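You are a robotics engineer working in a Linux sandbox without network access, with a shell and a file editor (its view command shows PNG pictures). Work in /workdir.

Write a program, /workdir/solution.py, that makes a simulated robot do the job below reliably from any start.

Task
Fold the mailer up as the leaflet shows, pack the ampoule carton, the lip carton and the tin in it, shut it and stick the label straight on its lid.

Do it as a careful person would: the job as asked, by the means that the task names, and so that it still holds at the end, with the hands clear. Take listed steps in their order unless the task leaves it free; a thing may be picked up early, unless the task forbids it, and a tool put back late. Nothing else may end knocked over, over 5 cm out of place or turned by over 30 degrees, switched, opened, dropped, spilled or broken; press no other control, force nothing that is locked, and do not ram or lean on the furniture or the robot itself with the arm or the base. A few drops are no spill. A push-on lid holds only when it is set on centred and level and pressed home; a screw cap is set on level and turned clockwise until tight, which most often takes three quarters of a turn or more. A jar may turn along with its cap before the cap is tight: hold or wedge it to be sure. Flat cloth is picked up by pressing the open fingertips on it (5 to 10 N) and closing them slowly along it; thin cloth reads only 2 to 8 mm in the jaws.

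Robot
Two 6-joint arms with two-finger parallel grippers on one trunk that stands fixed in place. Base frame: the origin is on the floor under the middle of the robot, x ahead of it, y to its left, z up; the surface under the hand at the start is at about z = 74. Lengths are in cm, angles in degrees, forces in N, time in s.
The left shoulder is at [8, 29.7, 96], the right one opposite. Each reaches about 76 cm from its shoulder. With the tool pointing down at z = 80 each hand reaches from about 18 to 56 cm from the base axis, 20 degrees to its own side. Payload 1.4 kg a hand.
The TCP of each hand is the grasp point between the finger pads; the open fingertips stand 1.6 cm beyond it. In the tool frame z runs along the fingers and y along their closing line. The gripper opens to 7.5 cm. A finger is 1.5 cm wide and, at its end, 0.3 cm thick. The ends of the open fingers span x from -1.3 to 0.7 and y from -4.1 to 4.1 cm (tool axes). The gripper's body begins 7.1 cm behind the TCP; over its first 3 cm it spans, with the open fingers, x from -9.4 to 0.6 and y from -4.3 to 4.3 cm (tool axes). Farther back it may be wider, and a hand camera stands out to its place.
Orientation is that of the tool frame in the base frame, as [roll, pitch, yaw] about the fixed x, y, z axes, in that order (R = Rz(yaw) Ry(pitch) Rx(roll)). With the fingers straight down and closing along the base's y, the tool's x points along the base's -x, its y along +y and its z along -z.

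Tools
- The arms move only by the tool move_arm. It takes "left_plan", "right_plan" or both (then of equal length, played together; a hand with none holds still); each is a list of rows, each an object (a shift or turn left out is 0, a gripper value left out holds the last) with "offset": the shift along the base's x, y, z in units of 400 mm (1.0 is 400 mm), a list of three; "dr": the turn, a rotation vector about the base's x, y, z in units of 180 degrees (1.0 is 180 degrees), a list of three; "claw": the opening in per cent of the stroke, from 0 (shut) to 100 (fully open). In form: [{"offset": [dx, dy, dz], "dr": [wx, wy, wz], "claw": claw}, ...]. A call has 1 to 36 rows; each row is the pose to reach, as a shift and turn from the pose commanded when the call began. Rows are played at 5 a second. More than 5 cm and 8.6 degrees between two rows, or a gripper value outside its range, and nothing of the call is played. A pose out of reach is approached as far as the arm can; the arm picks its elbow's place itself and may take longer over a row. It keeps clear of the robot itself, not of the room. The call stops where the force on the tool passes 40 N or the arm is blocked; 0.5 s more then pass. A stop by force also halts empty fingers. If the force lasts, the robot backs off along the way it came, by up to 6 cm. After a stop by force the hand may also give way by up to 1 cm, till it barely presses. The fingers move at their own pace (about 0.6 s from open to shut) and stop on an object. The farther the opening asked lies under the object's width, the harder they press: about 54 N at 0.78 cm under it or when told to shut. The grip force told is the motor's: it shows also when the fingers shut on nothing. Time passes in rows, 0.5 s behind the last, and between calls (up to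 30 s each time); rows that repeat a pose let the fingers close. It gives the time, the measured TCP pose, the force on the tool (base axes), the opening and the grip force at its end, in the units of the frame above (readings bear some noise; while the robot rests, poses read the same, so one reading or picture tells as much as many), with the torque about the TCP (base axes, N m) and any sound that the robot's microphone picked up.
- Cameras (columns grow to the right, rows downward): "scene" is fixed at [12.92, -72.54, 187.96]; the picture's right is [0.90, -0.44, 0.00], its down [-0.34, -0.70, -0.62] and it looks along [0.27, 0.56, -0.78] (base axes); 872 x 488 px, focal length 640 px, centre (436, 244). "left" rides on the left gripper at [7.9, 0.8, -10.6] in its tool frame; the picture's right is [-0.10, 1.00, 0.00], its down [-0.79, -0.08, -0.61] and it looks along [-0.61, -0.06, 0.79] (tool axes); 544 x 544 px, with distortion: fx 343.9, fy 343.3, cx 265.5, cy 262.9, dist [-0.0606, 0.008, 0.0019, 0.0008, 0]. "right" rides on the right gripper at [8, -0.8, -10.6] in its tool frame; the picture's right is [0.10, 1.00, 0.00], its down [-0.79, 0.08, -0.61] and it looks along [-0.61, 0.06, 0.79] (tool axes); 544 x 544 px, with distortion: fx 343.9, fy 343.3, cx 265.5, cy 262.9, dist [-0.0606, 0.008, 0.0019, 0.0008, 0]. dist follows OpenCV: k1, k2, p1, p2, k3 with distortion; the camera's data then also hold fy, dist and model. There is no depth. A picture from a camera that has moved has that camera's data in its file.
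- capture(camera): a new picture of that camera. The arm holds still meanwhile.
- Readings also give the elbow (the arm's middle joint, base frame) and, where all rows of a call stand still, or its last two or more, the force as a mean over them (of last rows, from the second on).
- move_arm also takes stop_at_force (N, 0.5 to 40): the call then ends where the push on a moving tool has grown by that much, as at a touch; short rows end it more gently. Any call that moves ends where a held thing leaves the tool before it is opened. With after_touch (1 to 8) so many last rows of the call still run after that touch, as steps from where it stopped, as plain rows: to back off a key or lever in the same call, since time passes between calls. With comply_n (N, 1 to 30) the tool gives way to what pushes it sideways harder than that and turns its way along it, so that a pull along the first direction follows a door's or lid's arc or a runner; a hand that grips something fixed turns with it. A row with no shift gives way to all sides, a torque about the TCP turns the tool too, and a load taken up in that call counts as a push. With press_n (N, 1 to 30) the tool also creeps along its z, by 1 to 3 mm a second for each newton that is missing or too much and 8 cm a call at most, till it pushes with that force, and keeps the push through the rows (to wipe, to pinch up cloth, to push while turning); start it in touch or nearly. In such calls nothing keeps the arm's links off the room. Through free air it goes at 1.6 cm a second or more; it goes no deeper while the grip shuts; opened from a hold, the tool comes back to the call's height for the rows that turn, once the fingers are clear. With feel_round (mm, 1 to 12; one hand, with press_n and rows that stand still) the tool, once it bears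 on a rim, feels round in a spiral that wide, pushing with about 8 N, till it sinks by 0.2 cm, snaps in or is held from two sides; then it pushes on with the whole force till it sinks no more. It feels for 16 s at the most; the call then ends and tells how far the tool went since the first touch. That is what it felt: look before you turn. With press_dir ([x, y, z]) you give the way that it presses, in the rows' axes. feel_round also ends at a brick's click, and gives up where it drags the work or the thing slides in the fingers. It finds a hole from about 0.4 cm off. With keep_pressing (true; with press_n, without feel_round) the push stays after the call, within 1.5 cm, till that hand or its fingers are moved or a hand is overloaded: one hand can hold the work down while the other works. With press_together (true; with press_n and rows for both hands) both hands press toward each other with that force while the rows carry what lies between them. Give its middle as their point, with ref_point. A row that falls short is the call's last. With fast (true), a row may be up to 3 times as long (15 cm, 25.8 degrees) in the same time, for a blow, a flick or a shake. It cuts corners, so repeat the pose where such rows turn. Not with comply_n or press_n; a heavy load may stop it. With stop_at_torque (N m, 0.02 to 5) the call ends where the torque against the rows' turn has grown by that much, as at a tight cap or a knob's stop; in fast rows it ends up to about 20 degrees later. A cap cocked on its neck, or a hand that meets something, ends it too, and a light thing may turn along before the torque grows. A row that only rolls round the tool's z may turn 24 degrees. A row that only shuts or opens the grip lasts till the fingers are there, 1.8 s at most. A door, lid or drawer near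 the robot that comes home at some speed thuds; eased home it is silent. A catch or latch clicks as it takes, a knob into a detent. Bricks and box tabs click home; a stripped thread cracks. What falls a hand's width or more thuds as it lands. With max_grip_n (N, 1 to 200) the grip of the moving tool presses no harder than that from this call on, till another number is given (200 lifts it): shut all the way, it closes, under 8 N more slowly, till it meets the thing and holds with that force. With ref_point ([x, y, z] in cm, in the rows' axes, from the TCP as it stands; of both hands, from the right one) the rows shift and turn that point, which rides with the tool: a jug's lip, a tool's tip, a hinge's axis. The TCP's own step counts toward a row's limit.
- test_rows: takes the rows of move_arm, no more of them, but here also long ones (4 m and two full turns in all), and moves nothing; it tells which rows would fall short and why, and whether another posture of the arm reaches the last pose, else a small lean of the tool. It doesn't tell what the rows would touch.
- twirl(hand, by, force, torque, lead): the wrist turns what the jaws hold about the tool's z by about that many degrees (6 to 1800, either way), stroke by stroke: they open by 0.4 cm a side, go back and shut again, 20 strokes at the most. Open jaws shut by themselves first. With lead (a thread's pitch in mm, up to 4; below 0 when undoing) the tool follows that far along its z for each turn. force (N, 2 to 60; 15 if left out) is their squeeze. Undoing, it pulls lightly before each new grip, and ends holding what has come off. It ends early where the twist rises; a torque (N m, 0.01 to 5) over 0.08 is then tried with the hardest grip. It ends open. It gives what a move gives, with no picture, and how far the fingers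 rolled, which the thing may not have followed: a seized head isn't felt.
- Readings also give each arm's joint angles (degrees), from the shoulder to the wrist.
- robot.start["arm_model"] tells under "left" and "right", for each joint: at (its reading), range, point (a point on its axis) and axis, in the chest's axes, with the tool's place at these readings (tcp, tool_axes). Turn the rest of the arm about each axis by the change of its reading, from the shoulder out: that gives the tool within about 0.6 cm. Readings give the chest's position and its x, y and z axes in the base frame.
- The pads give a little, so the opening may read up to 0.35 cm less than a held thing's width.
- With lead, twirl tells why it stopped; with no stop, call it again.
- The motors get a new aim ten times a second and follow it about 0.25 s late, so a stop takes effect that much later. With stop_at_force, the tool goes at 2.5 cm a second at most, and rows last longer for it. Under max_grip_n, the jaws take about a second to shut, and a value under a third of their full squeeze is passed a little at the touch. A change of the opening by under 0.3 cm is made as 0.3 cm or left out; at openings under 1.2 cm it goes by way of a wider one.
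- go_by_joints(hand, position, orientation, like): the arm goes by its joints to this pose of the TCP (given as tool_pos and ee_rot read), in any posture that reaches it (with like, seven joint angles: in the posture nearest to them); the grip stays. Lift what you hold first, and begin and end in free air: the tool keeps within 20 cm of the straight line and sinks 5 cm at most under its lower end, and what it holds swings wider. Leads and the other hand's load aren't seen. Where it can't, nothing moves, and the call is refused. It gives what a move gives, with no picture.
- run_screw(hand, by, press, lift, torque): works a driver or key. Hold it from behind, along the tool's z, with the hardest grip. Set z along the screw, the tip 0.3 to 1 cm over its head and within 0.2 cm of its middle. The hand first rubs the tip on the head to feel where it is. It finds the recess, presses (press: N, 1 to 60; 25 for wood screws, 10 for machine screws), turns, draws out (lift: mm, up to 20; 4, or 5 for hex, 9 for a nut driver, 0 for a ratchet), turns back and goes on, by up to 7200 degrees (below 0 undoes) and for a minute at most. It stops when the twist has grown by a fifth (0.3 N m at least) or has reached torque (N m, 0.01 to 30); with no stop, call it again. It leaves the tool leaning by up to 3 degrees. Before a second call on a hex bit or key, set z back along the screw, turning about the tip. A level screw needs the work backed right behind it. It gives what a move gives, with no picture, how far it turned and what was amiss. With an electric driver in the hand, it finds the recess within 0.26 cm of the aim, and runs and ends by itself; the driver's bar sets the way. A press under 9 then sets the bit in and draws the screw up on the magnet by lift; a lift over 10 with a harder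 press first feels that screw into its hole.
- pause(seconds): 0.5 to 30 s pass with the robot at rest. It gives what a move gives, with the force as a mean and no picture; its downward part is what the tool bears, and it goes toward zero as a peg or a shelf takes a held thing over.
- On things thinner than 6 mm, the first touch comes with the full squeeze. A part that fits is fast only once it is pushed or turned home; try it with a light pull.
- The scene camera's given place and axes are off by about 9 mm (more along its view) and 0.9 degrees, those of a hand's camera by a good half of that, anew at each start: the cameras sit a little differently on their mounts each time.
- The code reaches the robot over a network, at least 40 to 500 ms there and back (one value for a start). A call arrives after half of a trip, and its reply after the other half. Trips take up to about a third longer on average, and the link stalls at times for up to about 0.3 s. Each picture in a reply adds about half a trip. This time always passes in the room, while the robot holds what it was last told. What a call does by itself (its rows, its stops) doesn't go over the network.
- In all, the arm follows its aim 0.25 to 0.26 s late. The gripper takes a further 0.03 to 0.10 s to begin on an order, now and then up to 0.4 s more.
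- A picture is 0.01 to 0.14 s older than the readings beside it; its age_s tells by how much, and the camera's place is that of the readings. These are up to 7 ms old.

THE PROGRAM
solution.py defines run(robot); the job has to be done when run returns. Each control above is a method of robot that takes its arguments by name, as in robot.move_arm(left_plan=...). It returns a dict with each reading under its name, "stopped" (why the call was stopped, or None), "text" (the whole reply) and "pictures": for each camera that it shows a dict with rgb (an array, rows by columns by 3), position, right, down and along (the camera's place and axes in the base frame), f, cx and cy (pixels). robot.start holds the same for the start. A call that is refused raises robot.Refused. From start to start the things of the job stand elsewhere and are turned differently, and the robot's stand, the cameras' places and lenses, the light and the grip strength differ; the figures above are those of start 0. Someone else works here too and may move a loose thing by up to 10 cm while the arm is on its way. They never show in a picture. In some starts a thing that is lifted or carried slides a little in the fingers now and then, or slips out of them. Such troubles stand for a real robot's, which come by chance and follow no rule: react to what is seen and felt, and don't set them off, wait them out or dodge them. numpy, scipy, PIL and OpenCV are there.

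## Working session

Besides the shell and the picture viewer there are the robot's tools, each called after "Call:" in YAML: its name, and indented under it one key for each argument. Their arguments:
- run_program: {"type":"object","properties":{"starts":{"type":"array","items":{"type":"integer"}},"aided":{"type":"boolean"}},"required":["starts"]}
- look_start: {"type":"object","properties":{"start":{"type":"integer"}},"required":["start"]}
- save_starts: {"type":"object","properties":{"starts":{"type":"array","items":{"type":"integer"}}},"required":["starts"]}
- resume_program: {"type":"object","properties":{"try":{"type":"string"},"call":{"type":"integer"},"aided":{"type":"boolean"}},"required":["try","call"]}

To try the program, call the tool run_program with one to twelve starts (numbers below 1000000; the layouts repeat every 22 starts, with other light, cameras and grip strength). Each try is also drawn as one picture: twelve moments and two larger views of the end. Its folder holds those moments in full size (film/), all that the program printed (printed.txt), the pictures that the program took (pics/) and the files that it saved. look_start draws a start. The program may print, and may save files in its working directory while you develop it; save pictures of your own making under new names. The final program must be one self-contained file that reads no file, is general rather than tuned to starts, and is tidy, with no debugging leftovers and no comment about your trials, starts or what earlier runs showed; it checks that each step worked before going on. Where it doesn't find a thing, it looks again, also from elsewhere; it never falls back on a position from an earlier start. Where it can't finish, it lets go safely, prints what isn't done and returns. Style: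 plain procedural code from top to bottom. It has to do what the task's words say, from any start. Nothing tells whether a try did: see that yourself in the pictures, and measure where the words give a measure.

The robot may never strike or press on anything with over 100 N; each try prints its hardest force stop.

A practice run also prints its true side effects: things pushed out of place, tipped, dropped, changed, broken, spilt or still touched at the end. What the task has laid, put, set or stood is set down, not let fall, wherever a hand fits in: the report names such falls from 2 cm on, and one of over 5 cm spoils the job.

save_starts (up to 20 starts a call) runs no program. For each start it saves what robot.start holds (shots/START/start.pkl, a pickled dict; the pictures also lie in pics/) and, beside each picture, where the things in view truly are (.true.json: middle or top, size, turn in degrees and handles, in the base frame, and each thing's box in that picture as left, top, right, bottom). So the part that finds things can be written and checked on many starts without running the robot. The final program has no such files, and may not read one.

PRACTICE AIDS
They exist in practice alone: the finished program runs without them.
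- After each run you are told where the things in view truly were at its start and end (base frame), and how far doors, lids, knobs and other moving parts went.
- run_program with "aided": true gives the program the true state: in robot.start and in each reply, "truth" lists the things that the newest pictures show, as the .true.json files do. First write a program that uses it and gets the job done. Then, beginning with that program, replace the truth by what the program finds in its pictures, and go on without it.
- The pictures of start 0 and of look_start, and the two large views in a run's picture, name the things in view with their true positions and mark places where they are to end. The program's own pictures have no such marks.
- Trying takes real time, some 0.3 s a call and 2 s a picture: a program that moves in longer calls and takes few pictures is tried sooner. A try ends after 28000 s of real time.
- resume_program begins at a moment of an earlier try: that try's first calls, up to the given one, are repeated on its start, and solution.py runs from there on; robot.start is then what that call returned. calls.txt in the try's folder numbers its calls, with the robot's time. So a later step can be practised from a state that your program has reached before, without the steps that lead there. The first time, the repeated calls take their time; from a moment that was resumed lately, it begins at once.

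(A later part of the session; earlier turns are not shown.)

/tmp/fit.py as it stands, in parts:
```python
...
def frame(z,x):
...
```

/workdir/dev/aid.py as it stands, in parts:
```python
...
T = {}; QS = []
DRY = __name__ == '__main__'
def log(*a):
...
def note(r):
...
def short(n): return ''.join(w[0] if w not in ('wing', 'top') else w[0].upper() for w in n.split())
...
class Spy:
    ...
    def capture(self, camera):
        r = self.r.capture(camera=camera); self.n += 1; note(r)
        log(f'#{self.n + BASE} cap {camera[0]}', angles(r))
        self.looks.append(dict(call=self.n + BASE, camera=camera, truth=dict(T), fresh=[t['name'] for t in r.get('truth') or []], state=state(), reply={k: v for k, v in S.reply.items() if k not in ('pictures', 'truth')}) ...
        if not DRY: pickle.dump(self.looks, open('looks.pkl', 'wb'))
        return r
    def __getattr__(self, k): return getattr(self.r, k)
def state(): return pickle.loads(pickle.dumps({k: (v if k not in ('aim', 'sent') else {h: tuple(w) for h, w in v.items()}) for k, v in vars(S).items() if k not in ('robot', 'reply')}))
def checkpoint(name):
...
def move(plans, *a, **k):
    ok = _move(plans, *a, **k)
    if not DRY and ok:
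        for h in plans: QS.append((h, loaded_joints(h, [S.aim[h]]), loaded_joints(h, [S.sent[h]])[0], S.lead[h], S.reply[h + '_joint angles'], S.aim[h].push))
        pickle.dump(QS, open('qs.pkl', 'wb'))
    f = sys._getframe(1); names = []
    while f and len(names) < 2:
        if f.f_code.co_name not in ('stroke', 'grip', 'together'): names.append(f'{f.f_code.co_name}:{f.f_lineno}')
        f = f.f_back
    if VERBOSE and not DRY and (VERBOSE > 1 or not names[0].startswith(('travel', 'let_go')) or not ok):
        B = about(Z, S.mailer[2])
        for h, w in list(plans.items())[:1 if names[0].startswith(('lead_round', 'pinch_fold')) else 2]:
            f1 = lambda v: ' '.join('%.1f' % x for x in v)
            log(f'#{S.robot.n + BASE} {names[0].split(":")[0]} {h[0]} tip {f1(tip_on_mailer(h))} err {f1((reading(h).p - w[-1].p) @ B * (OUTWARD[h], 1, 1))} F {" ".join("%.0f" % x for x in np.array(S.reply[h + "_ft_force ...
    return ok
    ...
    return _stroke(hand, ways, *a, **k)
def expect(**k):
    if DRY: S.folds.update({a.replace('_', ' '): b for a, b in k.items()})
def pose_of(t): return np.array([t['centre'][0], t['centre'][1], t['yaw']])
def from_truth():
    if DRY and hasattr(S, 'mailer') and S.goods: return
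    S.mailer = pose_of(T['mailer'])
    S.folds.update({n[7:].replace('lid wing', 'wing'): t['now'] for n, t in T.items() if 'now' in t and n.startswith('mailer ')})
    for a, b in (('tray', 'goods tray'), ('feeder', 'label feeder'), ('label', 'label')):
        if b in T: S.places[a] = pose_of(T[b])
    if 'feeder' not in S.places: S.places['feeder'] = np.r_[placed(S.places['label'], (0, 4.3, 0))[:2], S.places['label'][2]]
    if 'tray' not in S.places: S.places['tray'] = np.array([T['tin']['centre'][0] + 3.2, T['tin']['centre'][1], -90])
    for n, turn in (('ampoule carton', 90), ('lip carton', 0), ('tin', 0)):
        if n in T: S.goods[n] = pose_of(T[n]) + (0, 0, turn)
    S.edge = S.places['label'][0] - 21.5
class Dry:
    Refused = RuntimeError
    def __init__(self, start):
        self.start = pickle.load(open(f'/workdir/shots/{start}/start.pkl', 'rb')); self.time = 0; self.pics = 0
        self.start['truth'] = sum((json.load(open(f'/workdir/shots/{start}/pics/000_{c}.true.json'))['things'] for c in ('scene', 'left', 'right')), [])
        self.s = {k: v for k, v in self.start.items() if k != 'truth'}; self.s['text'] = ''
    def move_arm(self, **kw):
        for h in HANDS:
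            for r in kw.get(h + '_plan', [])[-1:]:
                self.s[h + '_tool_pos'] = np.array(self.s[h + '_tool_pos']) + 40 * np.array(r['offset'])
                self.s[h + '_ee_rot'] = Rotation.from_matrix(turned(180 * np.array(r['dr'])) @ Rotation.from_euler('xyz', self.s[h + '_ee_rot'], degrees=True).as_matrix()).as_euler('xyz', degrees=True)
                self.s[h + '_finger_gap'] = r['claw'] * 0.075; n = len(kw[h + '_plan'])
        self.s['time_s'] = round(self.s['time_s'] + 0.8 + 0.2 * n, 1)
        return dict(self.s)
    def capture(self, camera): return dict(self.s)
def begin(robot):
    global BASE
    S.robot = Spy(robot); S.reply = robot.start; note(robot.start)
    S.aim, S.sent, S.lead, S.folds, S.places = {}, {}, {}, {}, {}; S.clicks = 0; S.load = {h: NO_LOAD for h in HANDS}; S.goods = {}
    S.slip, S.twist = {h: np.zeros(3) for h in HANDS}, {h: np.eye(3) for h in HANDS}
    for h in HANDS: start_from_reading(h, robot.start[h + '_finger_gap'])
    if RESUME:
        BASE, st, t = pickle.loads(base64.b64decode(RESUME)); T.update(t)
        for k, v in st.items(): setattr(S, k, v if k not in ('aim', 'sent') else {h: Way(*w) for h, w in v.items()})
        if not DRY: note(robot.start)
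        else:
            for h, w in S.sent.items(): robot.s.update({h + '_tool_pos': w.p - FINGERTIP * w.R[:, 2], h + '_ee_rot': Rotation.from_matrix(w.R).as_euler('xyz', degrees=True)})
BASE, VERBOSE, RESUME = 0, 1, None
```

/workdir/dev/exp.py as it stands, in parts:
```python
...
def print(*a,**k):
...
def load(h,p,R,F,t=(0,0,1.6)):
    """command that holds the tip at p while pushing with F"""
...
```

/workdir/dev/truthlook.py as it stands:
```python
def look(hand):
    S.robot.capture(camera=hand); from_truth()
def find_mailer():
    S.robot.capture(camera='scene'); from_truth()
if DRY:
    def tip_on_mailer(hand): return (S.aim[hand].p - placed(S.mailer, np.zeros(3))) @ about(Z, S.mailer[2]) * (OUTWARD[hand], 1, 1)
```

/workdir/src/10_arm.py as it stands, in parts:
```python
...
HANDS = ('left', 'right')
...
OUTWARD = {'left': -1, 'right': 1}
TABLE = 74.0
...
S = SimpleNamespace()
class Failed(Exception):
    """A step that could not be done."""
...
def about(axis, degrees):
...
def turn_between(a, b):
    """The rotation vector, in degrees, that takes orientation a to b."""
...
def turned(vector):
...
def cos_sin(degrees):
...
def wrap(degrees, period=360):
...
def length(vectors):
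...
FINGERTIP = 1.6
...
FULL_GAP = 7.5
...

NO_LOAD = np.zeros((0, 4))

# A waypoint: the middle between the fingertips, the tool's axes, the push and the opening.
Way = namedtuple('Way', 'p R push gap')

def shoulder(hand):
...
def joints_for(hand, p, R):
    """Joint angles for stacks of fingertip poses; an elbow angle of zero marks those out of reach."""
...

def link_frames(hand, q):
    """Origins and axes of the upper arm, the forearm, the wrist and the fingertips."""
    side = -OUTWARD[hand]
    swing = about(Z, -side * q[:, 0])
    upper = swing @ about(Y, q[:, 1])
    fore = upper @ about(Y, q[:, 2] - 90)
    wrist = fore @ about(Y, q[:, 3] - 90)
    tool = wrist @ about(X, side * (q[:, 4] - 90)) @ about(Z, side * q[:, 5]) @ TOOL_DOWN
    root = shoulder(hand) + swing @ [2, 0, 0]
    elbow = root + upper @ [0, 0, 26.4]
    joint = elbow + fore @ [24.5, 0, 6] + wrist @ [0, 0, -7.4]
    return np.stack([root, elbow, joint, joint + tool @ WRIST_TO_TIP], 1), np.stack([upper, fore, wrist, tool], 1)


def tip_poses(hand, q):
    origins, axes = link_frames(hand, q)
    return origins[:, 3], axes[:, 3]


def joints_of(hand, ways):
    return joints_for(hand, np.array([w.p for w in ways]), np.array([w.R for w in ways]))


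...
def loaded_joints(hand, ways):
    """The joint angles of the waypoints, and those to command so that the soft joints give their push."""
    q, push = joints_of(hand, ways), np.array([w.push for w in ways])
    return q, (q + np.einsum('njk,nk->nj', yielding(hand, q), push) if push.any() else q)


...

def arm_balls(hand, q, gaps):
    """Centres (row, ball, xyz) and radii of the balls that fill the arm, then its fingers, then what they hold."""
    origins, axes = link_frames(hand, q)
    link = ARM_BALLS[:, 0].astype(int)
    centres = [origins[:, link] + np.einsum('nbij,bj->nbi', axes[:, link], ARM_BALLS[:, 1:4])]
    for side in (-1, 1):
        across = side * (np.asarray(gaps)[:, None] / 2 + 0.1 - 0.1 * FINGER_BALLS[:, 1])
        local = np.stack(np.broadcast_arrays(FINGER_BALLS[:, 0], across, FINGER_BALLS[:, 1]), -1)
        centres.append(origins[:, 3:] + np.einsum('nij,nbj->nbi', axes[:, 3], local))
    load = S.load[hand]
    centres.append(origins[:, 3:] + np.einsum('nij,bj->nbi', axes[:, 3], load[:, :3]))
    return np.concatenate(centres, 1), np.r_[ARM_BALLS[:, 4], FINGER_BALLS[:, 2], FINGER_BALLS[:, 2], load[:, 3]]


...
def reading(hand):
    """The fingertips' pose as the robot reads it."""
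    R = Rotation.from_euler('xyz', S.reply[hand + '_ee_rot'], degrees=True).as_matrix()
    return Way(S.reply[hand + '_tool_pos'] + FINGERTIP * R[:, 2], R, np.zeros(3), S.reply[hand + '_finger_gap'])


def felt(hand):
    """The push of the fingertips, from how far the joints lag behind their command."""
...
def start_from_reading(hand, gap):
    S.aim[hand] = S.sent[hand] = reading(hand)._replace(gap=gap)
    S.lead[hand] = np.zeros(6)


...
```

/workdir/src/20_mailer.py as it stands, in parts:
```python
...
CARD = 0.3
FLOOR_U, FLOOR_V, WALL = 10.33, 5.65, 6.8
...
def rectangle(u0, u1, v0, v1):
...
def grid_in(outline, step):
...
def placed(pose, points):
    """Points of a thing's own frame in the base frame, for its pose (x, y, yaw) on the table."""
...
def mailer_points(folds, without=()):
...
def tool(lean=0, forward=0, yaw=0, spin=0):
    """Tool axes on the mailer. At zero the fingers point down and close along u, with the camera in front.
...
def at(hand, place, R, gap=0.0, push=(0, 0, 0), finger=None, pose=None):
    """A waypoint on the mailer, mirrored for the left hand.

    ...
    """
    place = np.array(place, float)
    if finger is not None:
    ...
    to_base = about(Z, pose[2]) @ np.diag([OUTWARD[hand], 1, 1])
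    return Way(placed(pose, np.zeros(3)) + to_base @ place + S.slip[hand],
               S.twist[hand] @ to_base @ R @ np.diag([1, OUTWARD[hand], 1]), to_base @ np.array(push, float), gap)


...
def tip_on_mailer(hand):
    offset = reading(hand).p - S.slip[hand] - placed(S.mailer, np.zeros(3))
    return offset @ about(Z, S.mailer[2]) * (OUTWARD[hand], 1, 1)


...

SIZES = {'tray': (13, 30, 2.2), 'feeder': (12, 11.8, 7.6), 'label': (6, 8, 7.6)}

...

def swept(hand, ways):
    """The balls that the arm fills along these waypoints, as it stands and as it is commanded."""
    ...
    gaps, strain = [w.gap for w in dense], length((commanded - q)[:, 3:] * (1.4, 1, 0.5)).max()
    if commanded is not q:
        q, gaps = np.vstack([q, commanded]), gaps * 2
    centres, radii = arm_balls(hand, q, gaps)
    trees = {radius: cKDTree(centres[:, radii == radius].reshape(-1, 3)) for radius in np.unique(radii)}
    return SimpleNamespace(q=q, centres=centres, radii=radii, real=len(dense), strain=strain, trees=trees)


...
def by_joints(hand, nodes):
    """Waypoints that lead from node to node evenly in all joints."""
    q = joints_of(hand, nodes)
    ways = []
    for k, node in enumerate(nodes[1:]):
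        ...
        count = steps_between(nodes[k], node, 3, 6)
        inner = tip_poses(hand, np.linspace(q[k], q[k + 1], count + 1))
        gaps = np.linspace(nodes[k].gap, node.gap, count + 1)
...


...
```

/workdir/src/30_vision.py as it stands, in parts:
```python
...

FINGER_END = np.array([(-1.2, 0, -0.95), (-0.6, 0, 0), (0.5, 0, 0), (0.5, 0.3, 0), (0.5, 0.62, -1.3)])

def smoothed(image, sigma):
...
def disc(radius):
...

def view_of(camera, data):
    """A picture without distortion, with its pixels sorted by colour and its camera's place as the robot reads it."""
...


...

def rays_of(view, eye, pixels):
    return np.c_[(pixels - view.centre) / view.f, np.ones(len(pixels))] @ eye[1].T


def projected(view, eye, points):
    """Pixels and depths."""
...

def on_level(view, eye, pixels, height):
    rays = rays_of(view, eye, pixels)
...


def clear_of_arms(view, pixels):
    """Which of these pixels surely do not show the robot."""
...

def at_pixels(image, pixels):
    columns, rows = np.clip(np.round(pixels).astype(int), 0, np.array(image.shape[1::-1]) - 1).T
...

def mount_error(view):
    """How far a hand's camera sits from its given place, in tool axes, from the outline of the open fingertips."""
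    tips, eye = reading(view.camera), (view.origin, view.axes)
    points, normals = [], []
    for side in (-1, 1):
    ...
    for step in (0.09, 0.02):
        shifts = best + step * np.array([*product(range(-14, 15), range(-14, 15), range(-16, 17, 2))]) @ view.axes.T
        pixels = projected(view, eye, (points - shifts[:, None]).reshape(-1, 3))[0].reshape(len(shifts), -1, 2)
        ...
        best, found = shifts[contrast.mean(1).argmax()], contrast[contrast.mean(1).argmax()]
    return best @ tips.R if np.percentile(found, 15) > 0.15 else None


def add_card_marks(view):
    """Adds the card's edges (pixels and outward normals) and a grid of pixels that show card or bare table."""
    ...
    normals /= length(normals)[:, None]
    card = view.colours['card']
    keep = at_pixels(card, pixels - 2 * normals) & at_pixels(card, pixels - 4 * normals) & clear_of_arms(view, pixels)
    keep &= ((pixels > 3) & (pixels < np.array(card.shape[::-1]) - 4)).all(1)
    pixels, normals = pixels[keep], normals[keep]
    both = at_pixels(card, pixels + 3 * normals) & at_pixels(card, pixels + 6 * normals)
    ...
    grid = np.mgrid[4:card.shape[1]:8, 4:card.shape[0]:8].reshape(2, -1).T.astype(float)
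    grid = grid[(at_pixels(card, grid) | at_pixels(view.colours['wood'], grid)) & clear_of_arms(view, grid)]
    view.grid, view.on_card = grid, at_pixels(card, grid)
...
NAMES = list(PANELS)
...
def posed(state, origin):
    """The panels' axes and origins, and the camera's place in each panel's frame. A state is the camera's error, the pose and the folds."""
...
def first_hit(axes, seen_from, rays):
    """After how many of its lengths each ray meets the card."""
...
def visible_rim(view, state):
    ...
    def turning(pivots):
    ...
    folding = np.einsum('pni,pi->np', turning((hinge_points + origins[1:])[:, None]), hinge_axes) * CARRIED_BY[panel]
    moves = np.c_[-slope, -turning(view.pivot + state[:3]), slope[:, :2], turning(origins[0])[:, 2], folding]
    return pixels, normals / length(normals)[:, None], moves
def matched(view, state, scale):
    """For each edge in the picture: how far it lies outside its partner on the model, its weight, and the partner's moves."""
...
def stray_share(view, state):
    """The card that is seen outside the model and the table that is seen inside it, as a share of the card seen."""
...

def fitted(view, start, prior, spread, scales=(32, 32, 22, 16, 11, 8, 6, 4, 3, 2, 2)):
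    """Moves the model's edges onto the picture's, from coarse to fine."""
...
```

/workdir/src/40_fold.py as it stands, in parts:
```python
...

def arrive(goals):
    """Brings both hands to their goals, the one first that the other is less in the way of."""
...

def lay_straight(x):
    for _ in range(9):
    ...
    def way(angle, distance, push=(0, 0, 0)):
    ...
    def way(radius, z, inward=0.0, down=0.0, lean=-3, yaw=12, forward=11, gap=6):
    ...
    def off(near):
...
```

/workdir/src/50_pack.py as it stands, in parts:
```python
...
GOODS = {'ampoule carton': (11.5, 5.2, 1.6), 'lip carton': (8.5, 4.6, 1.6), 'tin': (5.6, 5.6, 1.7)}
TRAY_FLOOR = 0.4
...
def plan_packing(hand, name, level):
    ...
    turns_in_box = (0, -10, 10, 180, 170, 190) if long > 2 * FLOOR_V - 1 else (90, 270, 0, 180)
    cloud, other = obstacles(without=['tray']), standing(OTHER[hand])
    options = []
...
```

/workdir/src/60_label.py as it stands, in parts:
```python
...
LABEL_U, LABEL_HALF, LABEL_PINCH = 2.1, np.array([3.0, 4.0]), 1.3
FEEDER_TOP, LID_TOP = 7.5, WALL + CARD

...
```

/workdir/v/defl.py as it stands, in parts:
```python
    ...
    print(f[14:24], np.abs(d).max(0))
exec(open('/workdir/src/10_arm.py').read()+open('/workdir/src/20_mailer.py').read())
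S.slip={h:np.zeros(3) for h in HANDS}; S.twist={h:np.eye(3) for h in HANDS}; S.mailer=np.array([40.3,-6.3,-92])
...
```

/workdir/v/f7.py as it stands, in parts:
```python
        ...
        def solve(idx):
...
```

View /workdir/v/a.png

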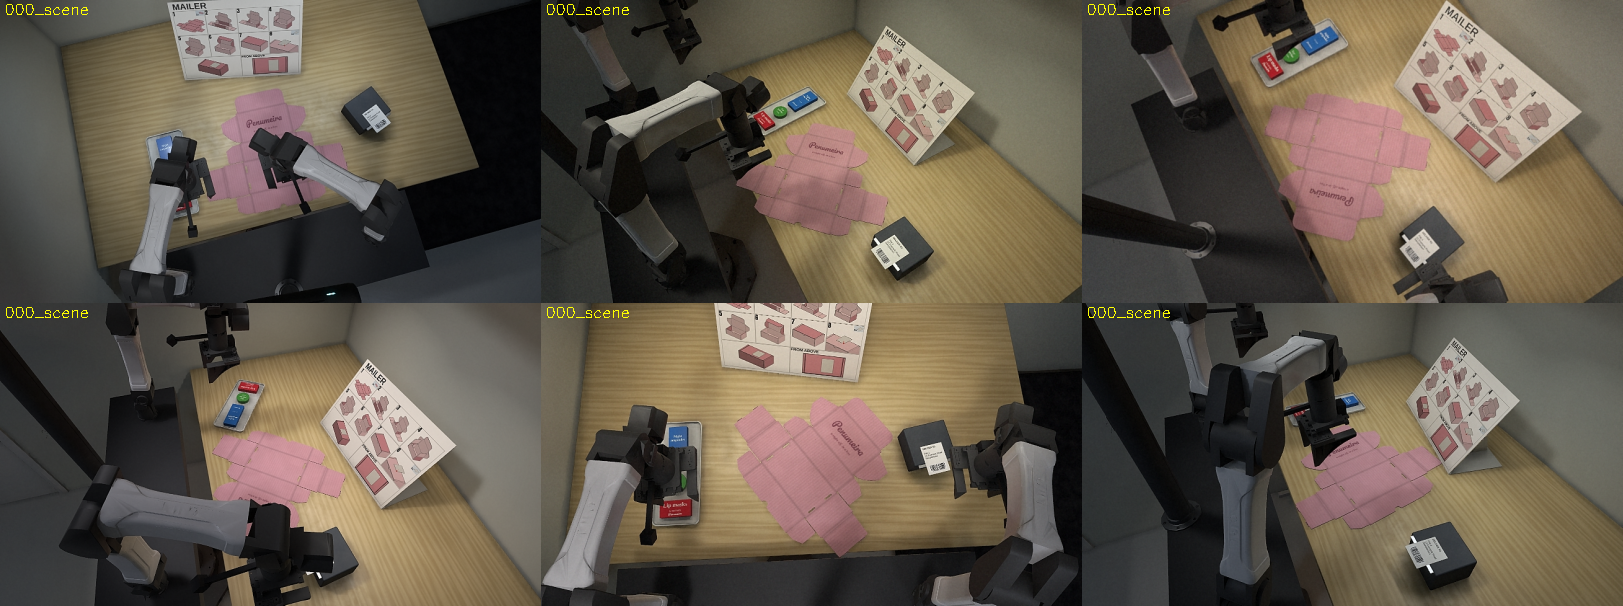

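View /workdir/v/b.png

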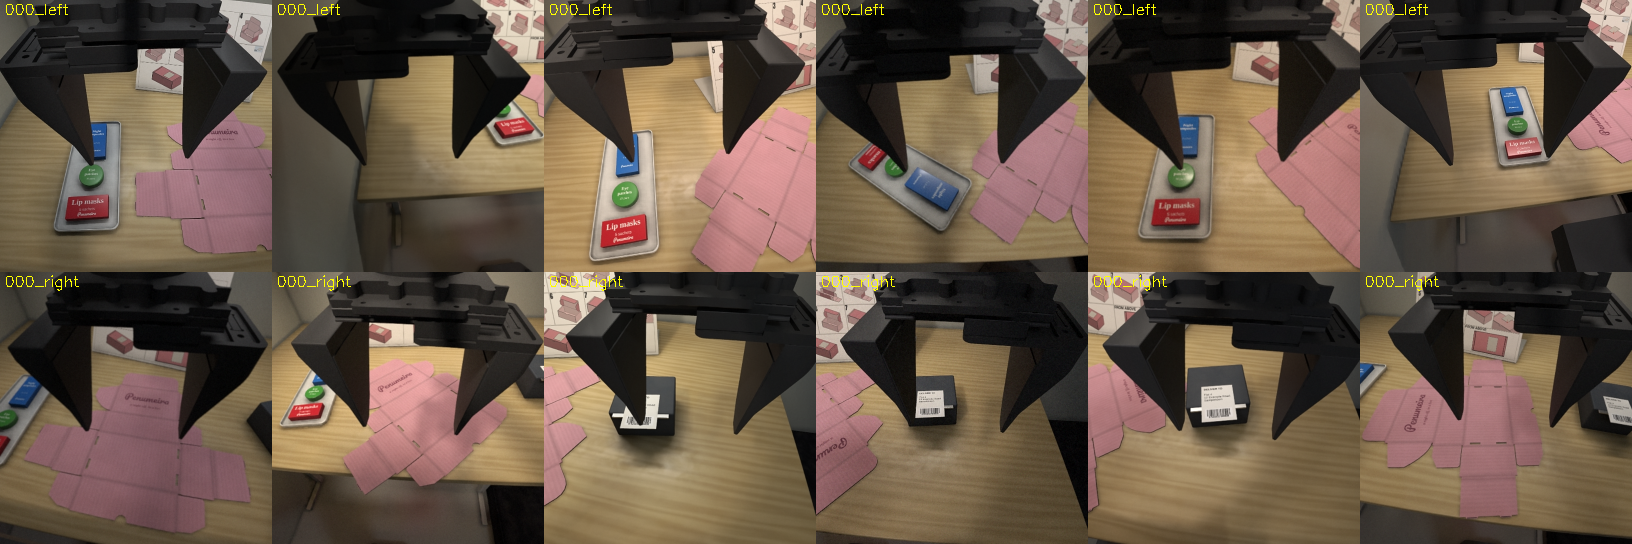

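```bash
cd /workdir; cp -r src old/src_ctx7
python3 - <<'E'
import re
p='src/10_arm.py'; s=open(p).read()
s=s.replace('''def joints_of(hand, ways):
    return joints_for(hand, np.array([w.p for w in ways]), np.array([w.R for w in ways]))
''','''def joints_of(hand, ways, error=NO_ERROR):
    return joints_for(hand, np.array([w.p for w in ways]) - error[6:9], turned(-error[9:]) @ np.array([w.R for w in ways])) - error[:6]


def as_true(hand, way):
    """Where the fingertips truly are when they read like this."""
    p, R = tip_poses(hand, joints_of(hand, [way]), S.error[hand])
    return way._replace(p=p[0], R=R[0])


def as_read(hand, way):
    p, R = tip_poses(hand, joints_of(hand, [way], S.error[hand]))
    return way._replace(p=p[0], R=R[0])
''')
s=s.replace('''NO_LOAD = np.zeros((0, 4))
''','''NO_LOAD = np.zeros((0, 4))
# An arm's error: the offsets of its six joints, and a shift and a turn of the fingertips in the base frame.
NO_ERROR = np.zeros(12)
''')
s=s.replace('''def link_frames(hand, q):
    """Origins and axes of the upper arm, the forearm, the wrist and the fingertips."""
    side = -OUTWARD[hand]
''','''def link_frames(hand, q, error):
    """Origins and axes of the upper arm, the forearm, the wrist and the fingertips."""
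    side, q = -OUTWARD[hand], q + error[:6]
''')
s=s.replace('''    root = shoulder(hand) + swing @ [2, 0, 0]
''','''    root = shoulder(hand) + error[6:9] + swing @ [2, 0, 0]
''')
s=s.replace('''np.stack([upper, fore, wrist, tool], 1)


def tip_poses(hand, q):
    origins, axes = link_frames(hand, q)''','''np.stack([upper, fore, wrist, turned(error[9:]) @ tool], 1)


def tip_poses(hand, q, error=NO_ERROR):
    origins, axes = link_frames(hand, q, error)''')
s=s.replace('''    q, push = joints_of(hand, ways), np.array([w.push for w in ways])''','''    q, push = joints_of(hand, ways, S.error[hand]), np.array([w.push for w in ways])''')
s=s.replace('''def arm_balls(hand, q, gaps):''','''def arm_balls(hand, q, gaps, error):''')
s=s.replace('''    origins, axes = link_frames(hand, q)
    link = ''','''    origins, axes = link_frames(hand, q, error)
    link = ''')
s=s.replace('''S.reply[hand + '_finger_gap'])


def felt''','''S.reply[hand + '_finger_gap'])


def felt''')
s=s.replace('''    S.aim[hand] = S.sent[hand] = reading(hand)._replace(gap=gap)
    S.lead[hand] = np.zeros(6)''','''    S.sent[hand] = reading(hand)._replace(gap=gap)
    S.aim[hand], S.lead[hand] = as_true(hand, S.sent[hand]), np.zeros(6)''')
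open(p,'w').write(s)
p='src/20_mailer.py'; s=open(p).read()
s=s.replace('''    return Way(placed(pose, np.zeros(3)) + to_base @ place + S.slip[hand],
               S.twist[hand] @ to_base @ R @ np.diag([1, OUTWARD[hand], 1]), to_base @ np.array(push, float), gap)''','''    return Way(placed(pose, np.zeros(3)) + to_base @ place, to_base @ R @ np.diag([1, OUTWARD[hand], 1]), to_base @ np.array(push, float), gap)''')
s=s.replace('''reading(hand).p - S.slip[hand] - placed''','''as_true(hand, reading(hand)).p - placed''')
s=s.replace('''    if commanded is not q:
        q, gaps = np.vstack([q, commanded]), gaps * 2
    centres, radii = arm_balls(hand, q, gaps)
''','''    centres, radii = arm_balls(hand, q, gaps, S.error[hand])
    q, centres = np.vstack([q, commanded]), np.vstack([centres, arm_balls(hand, commanded, gaps, NO_ERROR)[0]])
''')
s=s.replace('''    q = joints_of(hand, nodes)
''','''    q = joints_of(hand, nodes, S.error[hand])
''').replace('''np.linspace(q[k], q[k + 1], count + 1))''','''np.linspace(q[k], q[k + 1], count + 1), S.error[hand])''')
open(p,'w').write(s)
E
cat > v/f8.py <<'E'
exec(open('/workdir/dev/vis.py').read())
out=pickle.load(open('v/err.pkl','rb'))
def jac(h,q):
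    p,R=tip_poses(h,q[None]); P,RR=tip_poses(h,q+0.01*np.eye(6))
    return np.c_[(P-p)/0.01,turn_between(R,RR)/0.01].T
for (k,h),rows in out.items():
    A=np.vstack([np.c_[jac(h,r[1]),np.eye(6)] for r in rows]); b=np.concatenate([r[2] for r in rows]); w=np.concatenate([1/np.hypot([.1]*3+[.2]*3,r[3]) for r in rows])
    x=np.linalg.solve((A.T*w**2)@A+np.diag(np.array([1,1,1.5,4,3,4,1.2,1.2,1.2,.7,.7,.7])**-2),(A.T*w**2)@b)
    st=pickle.load(open(f'shots/{k}/start.pkl','rb')); S.reply=st; q=joints_of(h,[reading(h)])[0]
    print(k,h,x,'at start',np.c_[jac(h,q),np.eye(6)]@x)
E
python3 v/f8.py
```

```text
9 left [ 0.08 -0.04  0.77 -2.63  1.26  1.29 -0.65 -0.09  0.37  0.36 -0.81 -0.31] at start [ 0.26 -0.06 -0.12  1.09 -2.97  0.9 ]
9 right [-0.07 -0.53  1.18 -6.32 -0.75  0.07 -2.23 -0.06  0.45 -0.56 -0.31 -0.17] at start [-0.82  1.77 -0.04  4.12 -3.59 -0.32]
8 left [-0.13 -0.38  1.01 -2.2  -1.28  1.92 -0.28  0.41  0.26  0.15 -0.75 -0.03] at start [ 0.26 -0.02 -0.1  -0.95 -2.46  2.02]
8 right [ 0.15 -0.41  1.   -0.14  1.54 -4.92  0.34  0.78  0.08 -0.7  -0.67  0.  ] at start [ 0.37 -0.15 -0.17 -2.07 -1.55  5.06]
19 left [ 0.68  0.03  0.63 -0.88  1.48  0.11  0.04  0.01  0.31  0.14 -0.48  0.04] at start [ 0.08  0.15  0.1   1.22  0.56 -0.51]
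19 right [-0.75 -0.17  1.08 -3.39 -2.23  3.94 -1.   -0.24  0.38 -0.39 -0.93  0.09] at start [-0.45  1.01 -0.01  2.89 -1.13 -4.62]
```

```bash
cd /workdir; python3 - <<'E'
p='src/30_vision.py'; s=open(p).read()
a=s.index('def view_of('); b=s.index('def rays_of(')
s=s[:a]+'''def view_of(hand, data):
    """A hand camera's picture without distortion, with its pixels sorted by colour."""
    given, wanted = (np.array([[data['f'], 0, data['cx']], [0, fy, data['cy']], [0, 0, 1]]) for fy in (data['fy'], data['f']))
    rgb = smoothed(cv2.undistort(data['rgb'], given, np.array(data['dist']), None, wanted).astype(np.float32), 1.2) + 2
    view = SimpleNamespace(hand=hand, rgb=rgb, bright=rgb.max(2), f=data['f'], centre=np.array([data['cx'], data['cy']]),
                           read={side: reading(side) for side in HANDS}, given=np.array(data['position']),
                           given_axes=Rotation.from_matrix(np.column_stack([data['right'], data['down'], data['along']])).as_matrix())
    lit, chroma = view.bright > 35, np.log(rgb[..., ::2] / rgb[..., 1:2])
    wood = (view.bright > 55) & (length(chroma - WOOD) < 0.2)
    if wood.mean() > 0.1:
        S.cast[hand] = np.median(chroma[wood], 0) - WOOD
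    warm, cool = (chroma - S.cast[hand]).transpose(2, 0, 1)
    view.colours = {'card': lit & (warm + cool > 0.15) & (warm > 0.17) & (warm < 0.85),
                    'wood': (view.bright > 45) & (warm + cool < -0.07) & (cool < -0.2) & (warm > 0.05),
                    'white': (view.bright > 90) & (abs(warm) < 0.17) & (abs(cool + 0.04) < 0.18),
                    'ampoule carton': lit & (cool - warm > 0.3) & (cool > 0.12),
                    'lip carton': lit & (warm > 0.65) & (cool > -0.15),
                    'tin': lit & (warm < -0.12) & (cool < -0.2)}
    place_camera(view)
    add_card_marks(view)
    return view


def place_camera(view):
    """Corrects the camera's given place by all that is known of the arm's error."""
    read = view.read[view.hand]
    view.tips = as_true(view.hand, read)
    turn = view.tips.R @ read.R.T
    view.eye = view.tips.p + turn @ (view.given - read.p) + view.tips.R @ S.mount[view.hand], turn @ view.given_axes


def eye_of(view, error):
    """The camera's place and axes if the fingertips are shifted and turned by this much more."""
    turn = turned(error[3:6])
    return view.tips.p + error[:3] + turn @ (view.eye[0] - view.tips.p), turn @ view.eye[1]


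'''+s[b:]
s=s.replace('''FINGER_END = np.array(''','''# The table's colour, as the logarithms of red and of blue over green.
WOOD = np.array([0.15, -0.37])
FINGER_END = np.array(''')
a=s.index('def on_level('); b=s.index('def at_pixels(')
s=s[:a]+'''def on_level(view, pixels, height):
    rays = rays_of(view, view.eye, pixels)
    return view.eye[0] + rays * (TABLE + height - view.eye[0][2]) / np.minimum(rays[:, 2:], -0.02)


def in_sight(view, pixels):
    """Which of these pixels lie in the picture and surely do not show the robot."""
    rays = rays_of(view, view.eye, pixels)
    rays /= length(rays)[:, None]
    clear = ((pixels > 3) & (pixels < np.array(view.bright.shape[::-1]) - 4)).all(1)
    for hand, read in view.read.items():
        centres, radii = arm_balls(hand, joints_of(hand, [read]), [read.gap], S.error[hand])
        centres, radii = centres[0] - view.eye[0], radii + (0.55 if hand == view.hand else 1.2)
        apart = length(centres) > radii + 0.3
        clear &= (rays @ centres[apart].T < np.sqrt(length(centres[apart]) ** 2 - radii[apart] ** 2)).all(1)
    return clear


'''+s[b:]
s=s.replace('''    tips, eye = reading(view.camera), (view.origin, view.axes)
''','''    tips, eye = view.tips, view.eye
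''').replace("range(-16, 17, 2))]) @ view.axes.T","range(-16, 17, 2))]) @ eye[1].T")
s=s.replace("return best @ tips.R if np","return S.mount[view.hand] + best @ tips.R if np")
a=s.index('def add_card_marks(')
s=s[:a]+'''def without_print(view):
    """The card in a picture, without the small patches of its colour that lie on white, as on the leaflet."""
    card = view.colours['card']
    count, labels = cv2.connectedComponents(card.astype(np.uint8))
    around = cv2.dilate(labels.astype(np.float32), disc(5)).astype(int)
    area, white, wood = (np.bincount(around[mask], minlength=count) for mask in (card, view.colours['white'], view.colours['wood']))
    return card & ((white <= wood) | (area > 0.3 * area.max()))[labels]


'''+s[a:]
s=s.replace('''    card = view.colours['card']
    keep = at_pixels(card, pixels - 2 * normals) & at_pixels(card, pixels - 4 * normals) & clear_of_arms(view, pixels)
    keep &= ((pixels > 3) & (pixels < np.array(card.shape[::-1]) - 4)).all(1)
''','''    card = without_print(view)
    keep = at_pixels(card, pixels - 2 * normals) & at_pixels(card, pixels - 4 * normals) & in_sight(view, pixels)
''').replace("& clear_of_arms(view, grid)]","& in_sight(view, grid)]")
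s=s.replace("-turning(view.pivot + state[:3])","-turning(view.tips.p + state[:3])")
a=s.index('def fitted(')
s=s[:a]+'''def fitted(view, start, doubt, scales=(32, 32, 22, 16, 11, 8, 6, 4, 3, 2, 2)):
    """Moves the model's edges onto the picture's, from coarse to fine. Doubts are covariances."""
    state, held = start.copy(), np.linalg.inv(doubt)
    for scale in scales:
        misses, weights, moves = matched(view, state, scale)
        pull = moves.T * weights / (3 * scale) ** 2
        information = pull @ moves + held
        state += np.linalg.solve(information, pull @ misses + held @ (start - state))
    share, stray = weights.sum() / max(len(weights), 60), stray_share(view, state)
    return SimpleNamespace(state=state, doubt=np.linalg.inv(information), share=share, stray=stray, merit=share - stray)
'''
open(p,'w').write(s)
E
cat > src/35_look.py <<'E'


# ---------------------------------------------------------------- following the mailer

# What is estimated together: the errors of both arms and the mailer's pose. S.doubt is its covariance.
PARTS = {'left': slice(0, 12), 'right': slice(12, 24), 'mailer': slice(24, 27)}
ARM_SPREAD = np.array([0.8, 0.8, 1.2, 3.5, 2, 3.5, 1.1, 0.8, 0.5, 0.6, 0.7, 0.4])
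POSTURE_SPREAD = np.array([0.1, 0.1, 0.1, 0.22, 0.22, 0.22, 0, 0, 0])
STILL, NUDGED, MOVED = (0.12, 0.12, 0.3), (1, 1, 4), (8, 8, 25)


def picture(hand):
    return view_of(hand, S.robot.capture(camera=hand)['pictures'][hand])


def bearing(view):
    """How the fingertips' error and the mailer's pose depend on what is estimated."""
    q = joints_of(view.hand, [view.read[view.hand]])
    p, R = tip_poses(view.hand, q + 0.01 * np.eye(6), S.error[view.hand])
    slopes = np.zeros((9, len(S.doubt)))
    slopes[:6, PARTS[view.hand]] = np.c_[np.c_[p - view.tips.p, turn_between(view.tips.R, R)].T / 0.01, np.eye(6)]
    slopes[6:, PARTS['mailer']] = np.eye(3)
    return slopes


def best_fit(view, poses, guesses, spread):
    """Fits the mailer from each of these poses, and then from each guess at a fold."""
    place_camera(view)
    fit = SimpleNamespace(view=view, slopes=bearing(view), all_doubt=S.doubt + np.diag(np.r_[np.zeros(24), spread] ** 2))
    fit.prior = fit.slopes @ fit.all_doubt @ fit.slopes.T + np.diag(POSTURE_SPREAD ** 2)
    doubt = np.diag(np.r_[np.zeros(9), [14 if name in guesses else 3 for name in NAMES[1:]]] ** 2)
    doubt[:9, :9] = fit.prior

    def tried(pose, folds, **options):
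        result = fitted(view, np.r_[np.zeros(6), pose, [folds[name] for name in NAMES[1:]]], doubt, **options)
        return result.merit, pose, folds, result
    folds = {**S.folds, **{name: angles[0] for name, angles in guesses.items()}}
    if len(poses) > 3:
        rough = sorted((tried(pose, folds, scales=(45, 32, 22, 14, 9)) for pose in poses), key=lambda t: -t[0])
        poses = [result.state[6:9] for *_, result in rough[:3]]
    best = max((tried(pose, folds) for pose in poses), key=lambda t: t[0])
    for name, angles in guesses.items():
        best = max([best] + [tried(best[1], {**best[2], name: angle}) for angle in angles[1:]], key=lambda t: t[0])
    vars(fit).update(vars(best[3]), pose=best[1], guessed=list(guesses))
    return fit


def learn(fit):
    """Takes a fit over into the estimates, if it explains its picture."""
    log('    fit %s share %.2f stray %.2f n %d cam' % (fit.view.hand[0], fit.share, fit.stray, len(fit.view.edges)), fit.state[:6])
    if fit.share < 0.3 or fit.stray > 0.2:
        return False
    gain = fit.all_doubt @ fit.slopes.T @ np.linalg.inv(fit.prior)
    change = gain @ (fit.state[:9] - np.r_[np.zeros(6), fit.pose])
    S.doubt = fit.all_doubt - gain @ (fit.prior - fit.doubt[:9, :9]) @ gain.T
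    S.mailer = np.r_[fit.state[6:8], wrap(fit.state[8] + 90) - 90]
    for hand in HANDS:
        aim = as_read(hand, S.aim[hand])
        S.error[hand] = S.error[hand] + change[PARTS[hand]]
        S.aim[hand] = as_true(hand, aim)
    for name, angle, variance in zip(NAMES[1:], fit.state[9:], np.diag(fit.doubt)[9:]):
        if name in fit.guessed or variance < 2:
            S.folds[name] = angle
    place_camera(fit.view)
    return True


def look(hand, guesses=None, spread=NUDGED):
    """Takes a picture and brings the mailer's pose and folds up to date. Guesses are angles that folds may have."""
    view = picture(hand)
    if not learn(best_fit(view, [S.mailer], guesses or {}, spread)):
        raise Failed('the mailer is not as expected')
    return view


# ---------------------------------------------------------------- finding the other things

def block(long, wide, low, high):
    return np.array([*product((-long / 2, long / 2), (-wide / 2, wide / 2), (low, high))])


def outlines(view, mask, least=150):
    """For each patch of a mask, largest first: its pixels' middle and those points of its outline that are its own."""
    mask = cv2.morphologyEx(mask.astype(np.uint8), cv2.MORPH_OPEN, disc(1))
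    contours = cv2.findContours(cv2.morphologyEx(mask, cv2.MORPH_CLOSE, disc(4)), cv2.RETR_EXTERNAL, cv2.CHAIN_APPROX_NONE)[0]
    patches = [c[:, 0].astype(float) for c in sorted(contours, key=cv2.contourArea, reverse=True) if cv2.contourArea(c) > least]
    return [(points.mean(0), points[in_sight(view, points)]) for points in patches]


def outside_by(view, corners, pixels):
    """How many pixels each of these lies outside the outline of a convex body."""
    shown = projected(view, view.eye, corners)[0]
    hull = shown[cv2.convexHull(np.float32(shown), returnPoints=False)[:, 0]]
    normals = (np.roll(hull, -1, 0) - hull)[:, ::-1] * (1, -1)
    normals /= np.maximum(length(normals), 1e-9)[:, None]
    return (pixels @ normals.T - (hull * normals).sum(1)).max(1) + 0.5


def fitted_body(view, corners, middle, pixels):
    """The pose on the table of a convex body with this outline, and the share of a whole outline that bears it out."""
    place = on_level(view, middle[None], corners[:, 2].max())[0]

    def misses(pose):
        return outside_by(view, placed(pose, corners), pixels)
    fits = [least_squares(misses, (*place[:2], yaw), x_scale=(1, 1, 10), loss='soft_l1', max_nfev=20) for yaw in (0, 45, 90, 135)]
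    pose = least_squares(misses, min(fits, key=lambda fit: fit.cost).x, x_scale=(1, 1, 10), loss='cauchy', max_nfev=20).x
    whole = cv2.arcLength(cv2.convexHull(np.float32(projected(view, view.eye, placed(pose, corners))[0])), True)
    return pose, ((abs(misses(pose)) < 2.2).sum() - (misses(pose) > 5).sum()) / (0.9 * whole)


def find_label(views):
    """The label is a white rectangle at the feeder's height, with the dark feeder behind it."""
    found = [(0.45, None)]
    for view in views:
        for middle, pixels in outlines(view, view.colours['white'], 600)[:8]:
            if len(pixels) > 60:
                pose, share = fitted_body(view, block(*2 * LABEL_HALF, FEEDER_TOP - 0.01, FEEDER_TOP), middle, pixels)
                for pose in (pose, pose + (0, 0, 180)):
                    behind = projected(view, view.eye, placed(pose, [(u, 7.5, FEEDER_TOP) for u in (-4, -2, 0, 2, 4)]))[0]
                    if np.median(at_pixels(view.bright, behind)) < 0.5 * np.median(view.bright[view.colours['white']]):
                        found.append((share, pose))
    pose = max(found, key=lambda pair: pair[0])[1]
    if pose is not None:
        S.places.update(label=pose, feeder=np.r_[placed(pose, (0, 4.3, 0))[:2], pose[2]])
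    return pose is not None


def body_of(name, level):
    long, wide, high = GOODS[name]
    if long > wide:
        return block(long, wide, level, level + high)
    return np.array([(*np.multiply(cos_sin(angle), wide / 2), z) for angle in range(0, 360, 15) for z in (level, level + high)])


def find_good(views, name, level=TRAY_FLOOR):
    """The pose of one of the goods, told by its colour, or None."""
    found = [fitted_body(view, body_of(name, level), middle, pixels)
             for view in views for middle, pixels in outlines(view, view.colours[name])[:2] if len(pixels) > 30]
    return max([(None, 0.4), *found], key=lambda pair: pair[1])[0]


# ---------------------------------------------------------------- looking over the table

# The table as a grid of square centimetres.
TABLE_CELLS = np.stack(np.meshgrid(np.arange(10, 100), np.arange(-70, 70), [TABLE]), -1)[:, :, 0]
# Where the hands look from: place of the right hand, and its lean, forward tilt, yaw and spin.
LOOKOUTS = [((32, -33, 30), (0, -5, 0, 0)), ((37, -15, 27), (15, 15, 10, 0)), ((38, -14, 22), (15, 0, 0, 90))]
FURTHER_LOOKOUTS = [((36, -46, 28), (0, 5, 0, 0)), ((34, -22, 32), (-15, 12, 0, 0))]


def map_table(views):
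    """Finds the table's front edge, the places where something stands on it, and the room round them."""
    cells = TABLE_CELLS.reshape(-1, 3)
    free, taken = np.zeros((2, len(cells)))
    for view in views:
        pixels, depth = projected(view, view.eye, cells)
        seen = in_sight(view, pixels) & (depth > 5)
        axes, _, seen_from = posed(np.r_[np.zeros(6), S.mailer, [S.folds[name] for name in NAMES[1:]]], view.eye[0])
        hidden = np.isfinite(first_hit(axes, seen_from, cells - view.eye[0]))
        wood = at_pixels(view.colours['wood'], pixels)
        free += seen & wood
        taken += seen & ~wood & ~hidden
    free, taken = (image.reshape(TABLE_CELLS.shape[:2]) for image in (free, taken))
    ahead = TABLE_CELLS[0, :, 0]
    bare = (free > 0.3 * taken)[25:-25].sum(0) > 0.5 * (free + taken > 0)[25:-25].sum(0)
    S.edge = ahead[bare.argmax()]
    clutter = cv2.morphologyEx(np.uint8((taken > 4 * free) & (ahead > S.edge + 1)), cv2.MORPH_OPEN, np.ones((3, 3), np.uint8))
    S.clutter = TABLE_CELLS[clutter > 0]
    S.room = cv2.distanceTransform(1 - clutter, cv2.DIST_L2, 5) - cv2.distanceTransform(clutter, cv2.DIST_L2, 5) - 0.5 + clutter


def search_poses(view):
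    """Poses round the middle of the card in a picture, in all turns."""
    height = mailer_points(S.folds)[:, 2].mean() - TABLE
    points = on_level(view, view.grid[view.on_card], height)
    middle = np.average(points, 0, length(points - view.eye[0]) ** 3)
    own = (mailer_points(S.folds).mean(0) - placed(S.mailer, np.zeros(3))) @ about(Z, S.mailer[2])
    return [np.r_[(middle - about(Z, yaw) @ own)[:2], yaw] for yaw in range(0, 360, 15)]


def look_from(lookouts):
    views = []
    for (x, y, z), posture in lookouts:
        arrive({hand: at(hand, (-y, x, z), tool(*posture), FULL_GAP, pose=(0, 0, -90)) for hand in HANDS})
        views += [picture(hand) for hand in HANDS]
    return views


def survey(guesses=None):
    """Looks over the table from several places. This also tells how far the hands and their cameras are off."""
    views, label = [], not S.label_there
    for lookouts in (LOOKOUTS, FURTHER_LOOKOUTS):
        views += look_from(lookouts)
        for hand in HANDS:
            errors = [error for error in (mount_error(view) for view in views if view.hand == hand) if error is not None]
            S.mount[hand] = np.median(errors, 0) if errors else S.mount[hand]
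        found = False
        for view in sorted(views, key=lambda view: -len(view.edges)):
            place_camera(view)
            if len(view.edges) > 150:
                poses = [S.mailer] if found else [S.mailer, *search_poses(view)]
                found |= learn(best_fit(view, poses, guesses or {}, STILL if found else MOVED))
        for view in views:
            place_camera(view)
        if found and (label or find_label(views)):
            map_table(views)
            return views
    raise Failed('the label is not to be seen' if found else 'the mailer is not to be seen')
E
```

```text
(no output)
```

```bash
cd /workdir; python3 - <<'E'
p='src/20_mailer.py'; s=open(p).read()
a=s.index("SIZES = {"); b=s.index('def swept(')
s=s[:a]+'''CLUTTER_TOP, FEEDER_TOP = 2.2, 7.5
SIZES = {'feeder': (12, 11.8), 'label': (8, 11)}


def obstacles(without=(), sweeps=()):
    """Points of all that stands on the table, with the mailer also in the given further states of folding."""
    clouds = [mailer_points({**S.folds, **folds}, without) for folds in ({}, *sweeps)]
    for name, (width, depth) in SIZES.items():
        if name in S.places and name not in without:
            top = grid_in(rectangle(-width / 2, width / 2, -depth / 2, depth / 2), 1.5)
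            clouds += [placed(S.places[name], np.c_[top, np.full(len(top), z)]) for z in np.arange(FEEDER_TOP + 0.3, 4, -1.5)]
    if 'clutter' not in without:
        clouds.append(S.clutter + CLUTTER_TOP * Z)
    points = np.vstack([*clouds, shoulder('left') - 50 * X])
    return cKDTree(points[points[:, 2] > TABLE + 0.9])


'''+s[b:]
f=open('src/40_fold.py').read()
a=f.index('def arrive('); b=f.index('def lay_straight(')
s+='\n\n'+f[a:b].rstrip()+'\n'
f=f[:a]+f[b:]
open(p,'w').write(s); open('src/40_fold.py','w').write(f)
p='src/60_label.py'; s=open(p).read()
s=s.replace("FEEDER_TOP, LID_TOP = 7.5, WALL + CARD","LID_TOP = WALL + CARD"); open(p,'w').write(s)
p='src/50_pack.py'; s=open(p).read()
s=s.replace("without=['tray']","without=['clutter']"); open(p,'w').write(s)
E
cat > src/70_run.py <<'E'


# ---------------------------------------------------------------- the job

def set_up(robot):
    S.robot, S.reply, S.clicks, S.label_there = robot, robot.start, 0, True
    S.aim, S.sent, S.lead, S.places = {}, {}, {}, {}
    S.error, S.mount, S.cast, S.load = ({hand: value for hand in HANDS} for value in (NO_ERROR, np.zeros(3), np.zeros(2), NO_LOAD))
    S.doubt = np.diag(np.r_[ARM_SPREAD, ARM_SPREAD, MOVED] ** 2)
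    S.mailer, S.folds, S.clutter = np.zeros(3), dict.fromkeys(NAMES[1:], 0.0), np.zeros((0, 3))
    for hand in HANDS:
        start_from_reading(hand, S.reply[hand + '_finger_gap'])
E
python3 - <<'E'
p='/workdir/dev/aid.py'; s=open(p).read()
a=s.index('def expect('); b=s.index('class Dry:')
s=s[:a]+'''def pose_of(t): return np.array([t['centre'][0], t['centre'][1], t['yaw']])
def true_folds(): return {n[7:].replace('lid wing', 'wing'): t['now'] for n, t in T.items() if 'now' in t and n.startswith('mailer ')}
_learn = learn
def learn(fit):
    ok = _learn(fit); tf = true_folds(); st = dict(zip(NAMES[1:], fit.state[9:]))
    line = '   fit %s %s sh %.2f st %.2f n%d cam %.1f %.1f' % (fit.view.hand[0], 'ok' if ok else 'BAD', fit.share, fit.stray, len(fit.view.edges), length(fit.state[:3]), length(fit.state[3:6]))
    line += ' M %.1f %.1f %.0f' % tuple(fit.state[6:9])
    if 'mailer' in T: d = fit.state[6:9] - pose_of(T['mailer']); line += ' (d %.1f %.1f %.1f)' % (d[0], d[1], wrap(d[2]))
    line += ''.join(' %s:%.0f%s' % (short(n), st[n], '/%.0f' % tf[n] if n in tf else '') for n in st if n in fit.guessed or abs(st[n] - tf.get(n, st[n])) > 12)
    if VERBOSE or not ok: log(line)
    return ok
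'''+s[b:]
a=s.index('def begin(')
s=s[:a]+'''def begin(robot):
    global BASE
    _set_up(robot); S.robot = Spy(robot); note(robot.start); S.done = []
    if RESUME:
        BASE, st, t = pickle.loads(base64.b64decode(RESUME)); T.update(t)
        for k, v in st.items(): setattr(S, k, v if k not in ('aim', 'sent') else {h: Way(*w) for h, w in v.items()})
        if not DRY: note(robot.start)
        else:
            for h, w in S.sent.items(): robot.s.update({h + '_tool_pos': w.p - FINGERTIP * w.R[:, 2], h + '_ee_rot': Rotation.from_matrix(w.R).as_euler('xyz', degrees=True)})
_set_up, set_up = set_up, begin
BASE, VERBOSE, RESUME = 0, 1, None
'''
s=s.replace('''        log(f'#{self.n + BASE} cap {camera[0]}', angles(r))
''','''        if VERBOSE: log(f'#{self.n + BASE} cap {camera[0]}', angles(r))
''')
s=s.replace('''    if not DRY and ok:
        for h in plans: QS.append((h, loaded_joints(h, [S.aim[h]]), loaded_joints(h, [S.sent[h]])[0], S.lead[h], S.reply[h + '_joint angles'], S.aim[h].push))
        pickle.dump(QS, open('qs.pkl', 'wb'))
''','')
s=s.replace("(reading(h).p - w[-1].p)","(as_true(h, reading(h)).p - w[-1].p)")
s=s.replace("state=state(), reply","state=state(('room', 'clutter')), reply").replace("def state():","def state(skip=()):").replace("if k not in ('robot', 'reply')}","if k not in ('robot', 'reply', *skip)}")
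open(p,'w').write(s)
p='/workdir/src/35_look.py'; s=open(p).read()
import re
s=re.sub(r"    log\('    fit.*\n","",s); open(p,'w').write(s)
p='/workdir/dev/mk'; s=open(p).read()
s=s.replace("+([] if '-u' in a else ['dev/truthlook.py'])",""); open(p,'w').write(s)
E
cat > /workdir/dev/s1.py <<'E'
def run(robot):
    set_up(robot)
    try:
        t = time.process_time(); views = survey(); log('cpu %.1f' % (time.process_time() - t), 'edge', S.edge, 'mount', S.mount, 'cast', S.cast)
        for h in HANDS: log(h, S.error[h])
        if 'label' in T: log('label', S.places['label'], pose_of(T['label']))
        for n in GOODS: log(n, find_good(views, n), pose_of(T[n]) if n in T else '')
        checkpoint('survey')
    except Failed as e: log('FAILED', e)
E
cd /workdir; dev/mk dev/s1.py
```

```text
(no output)
```

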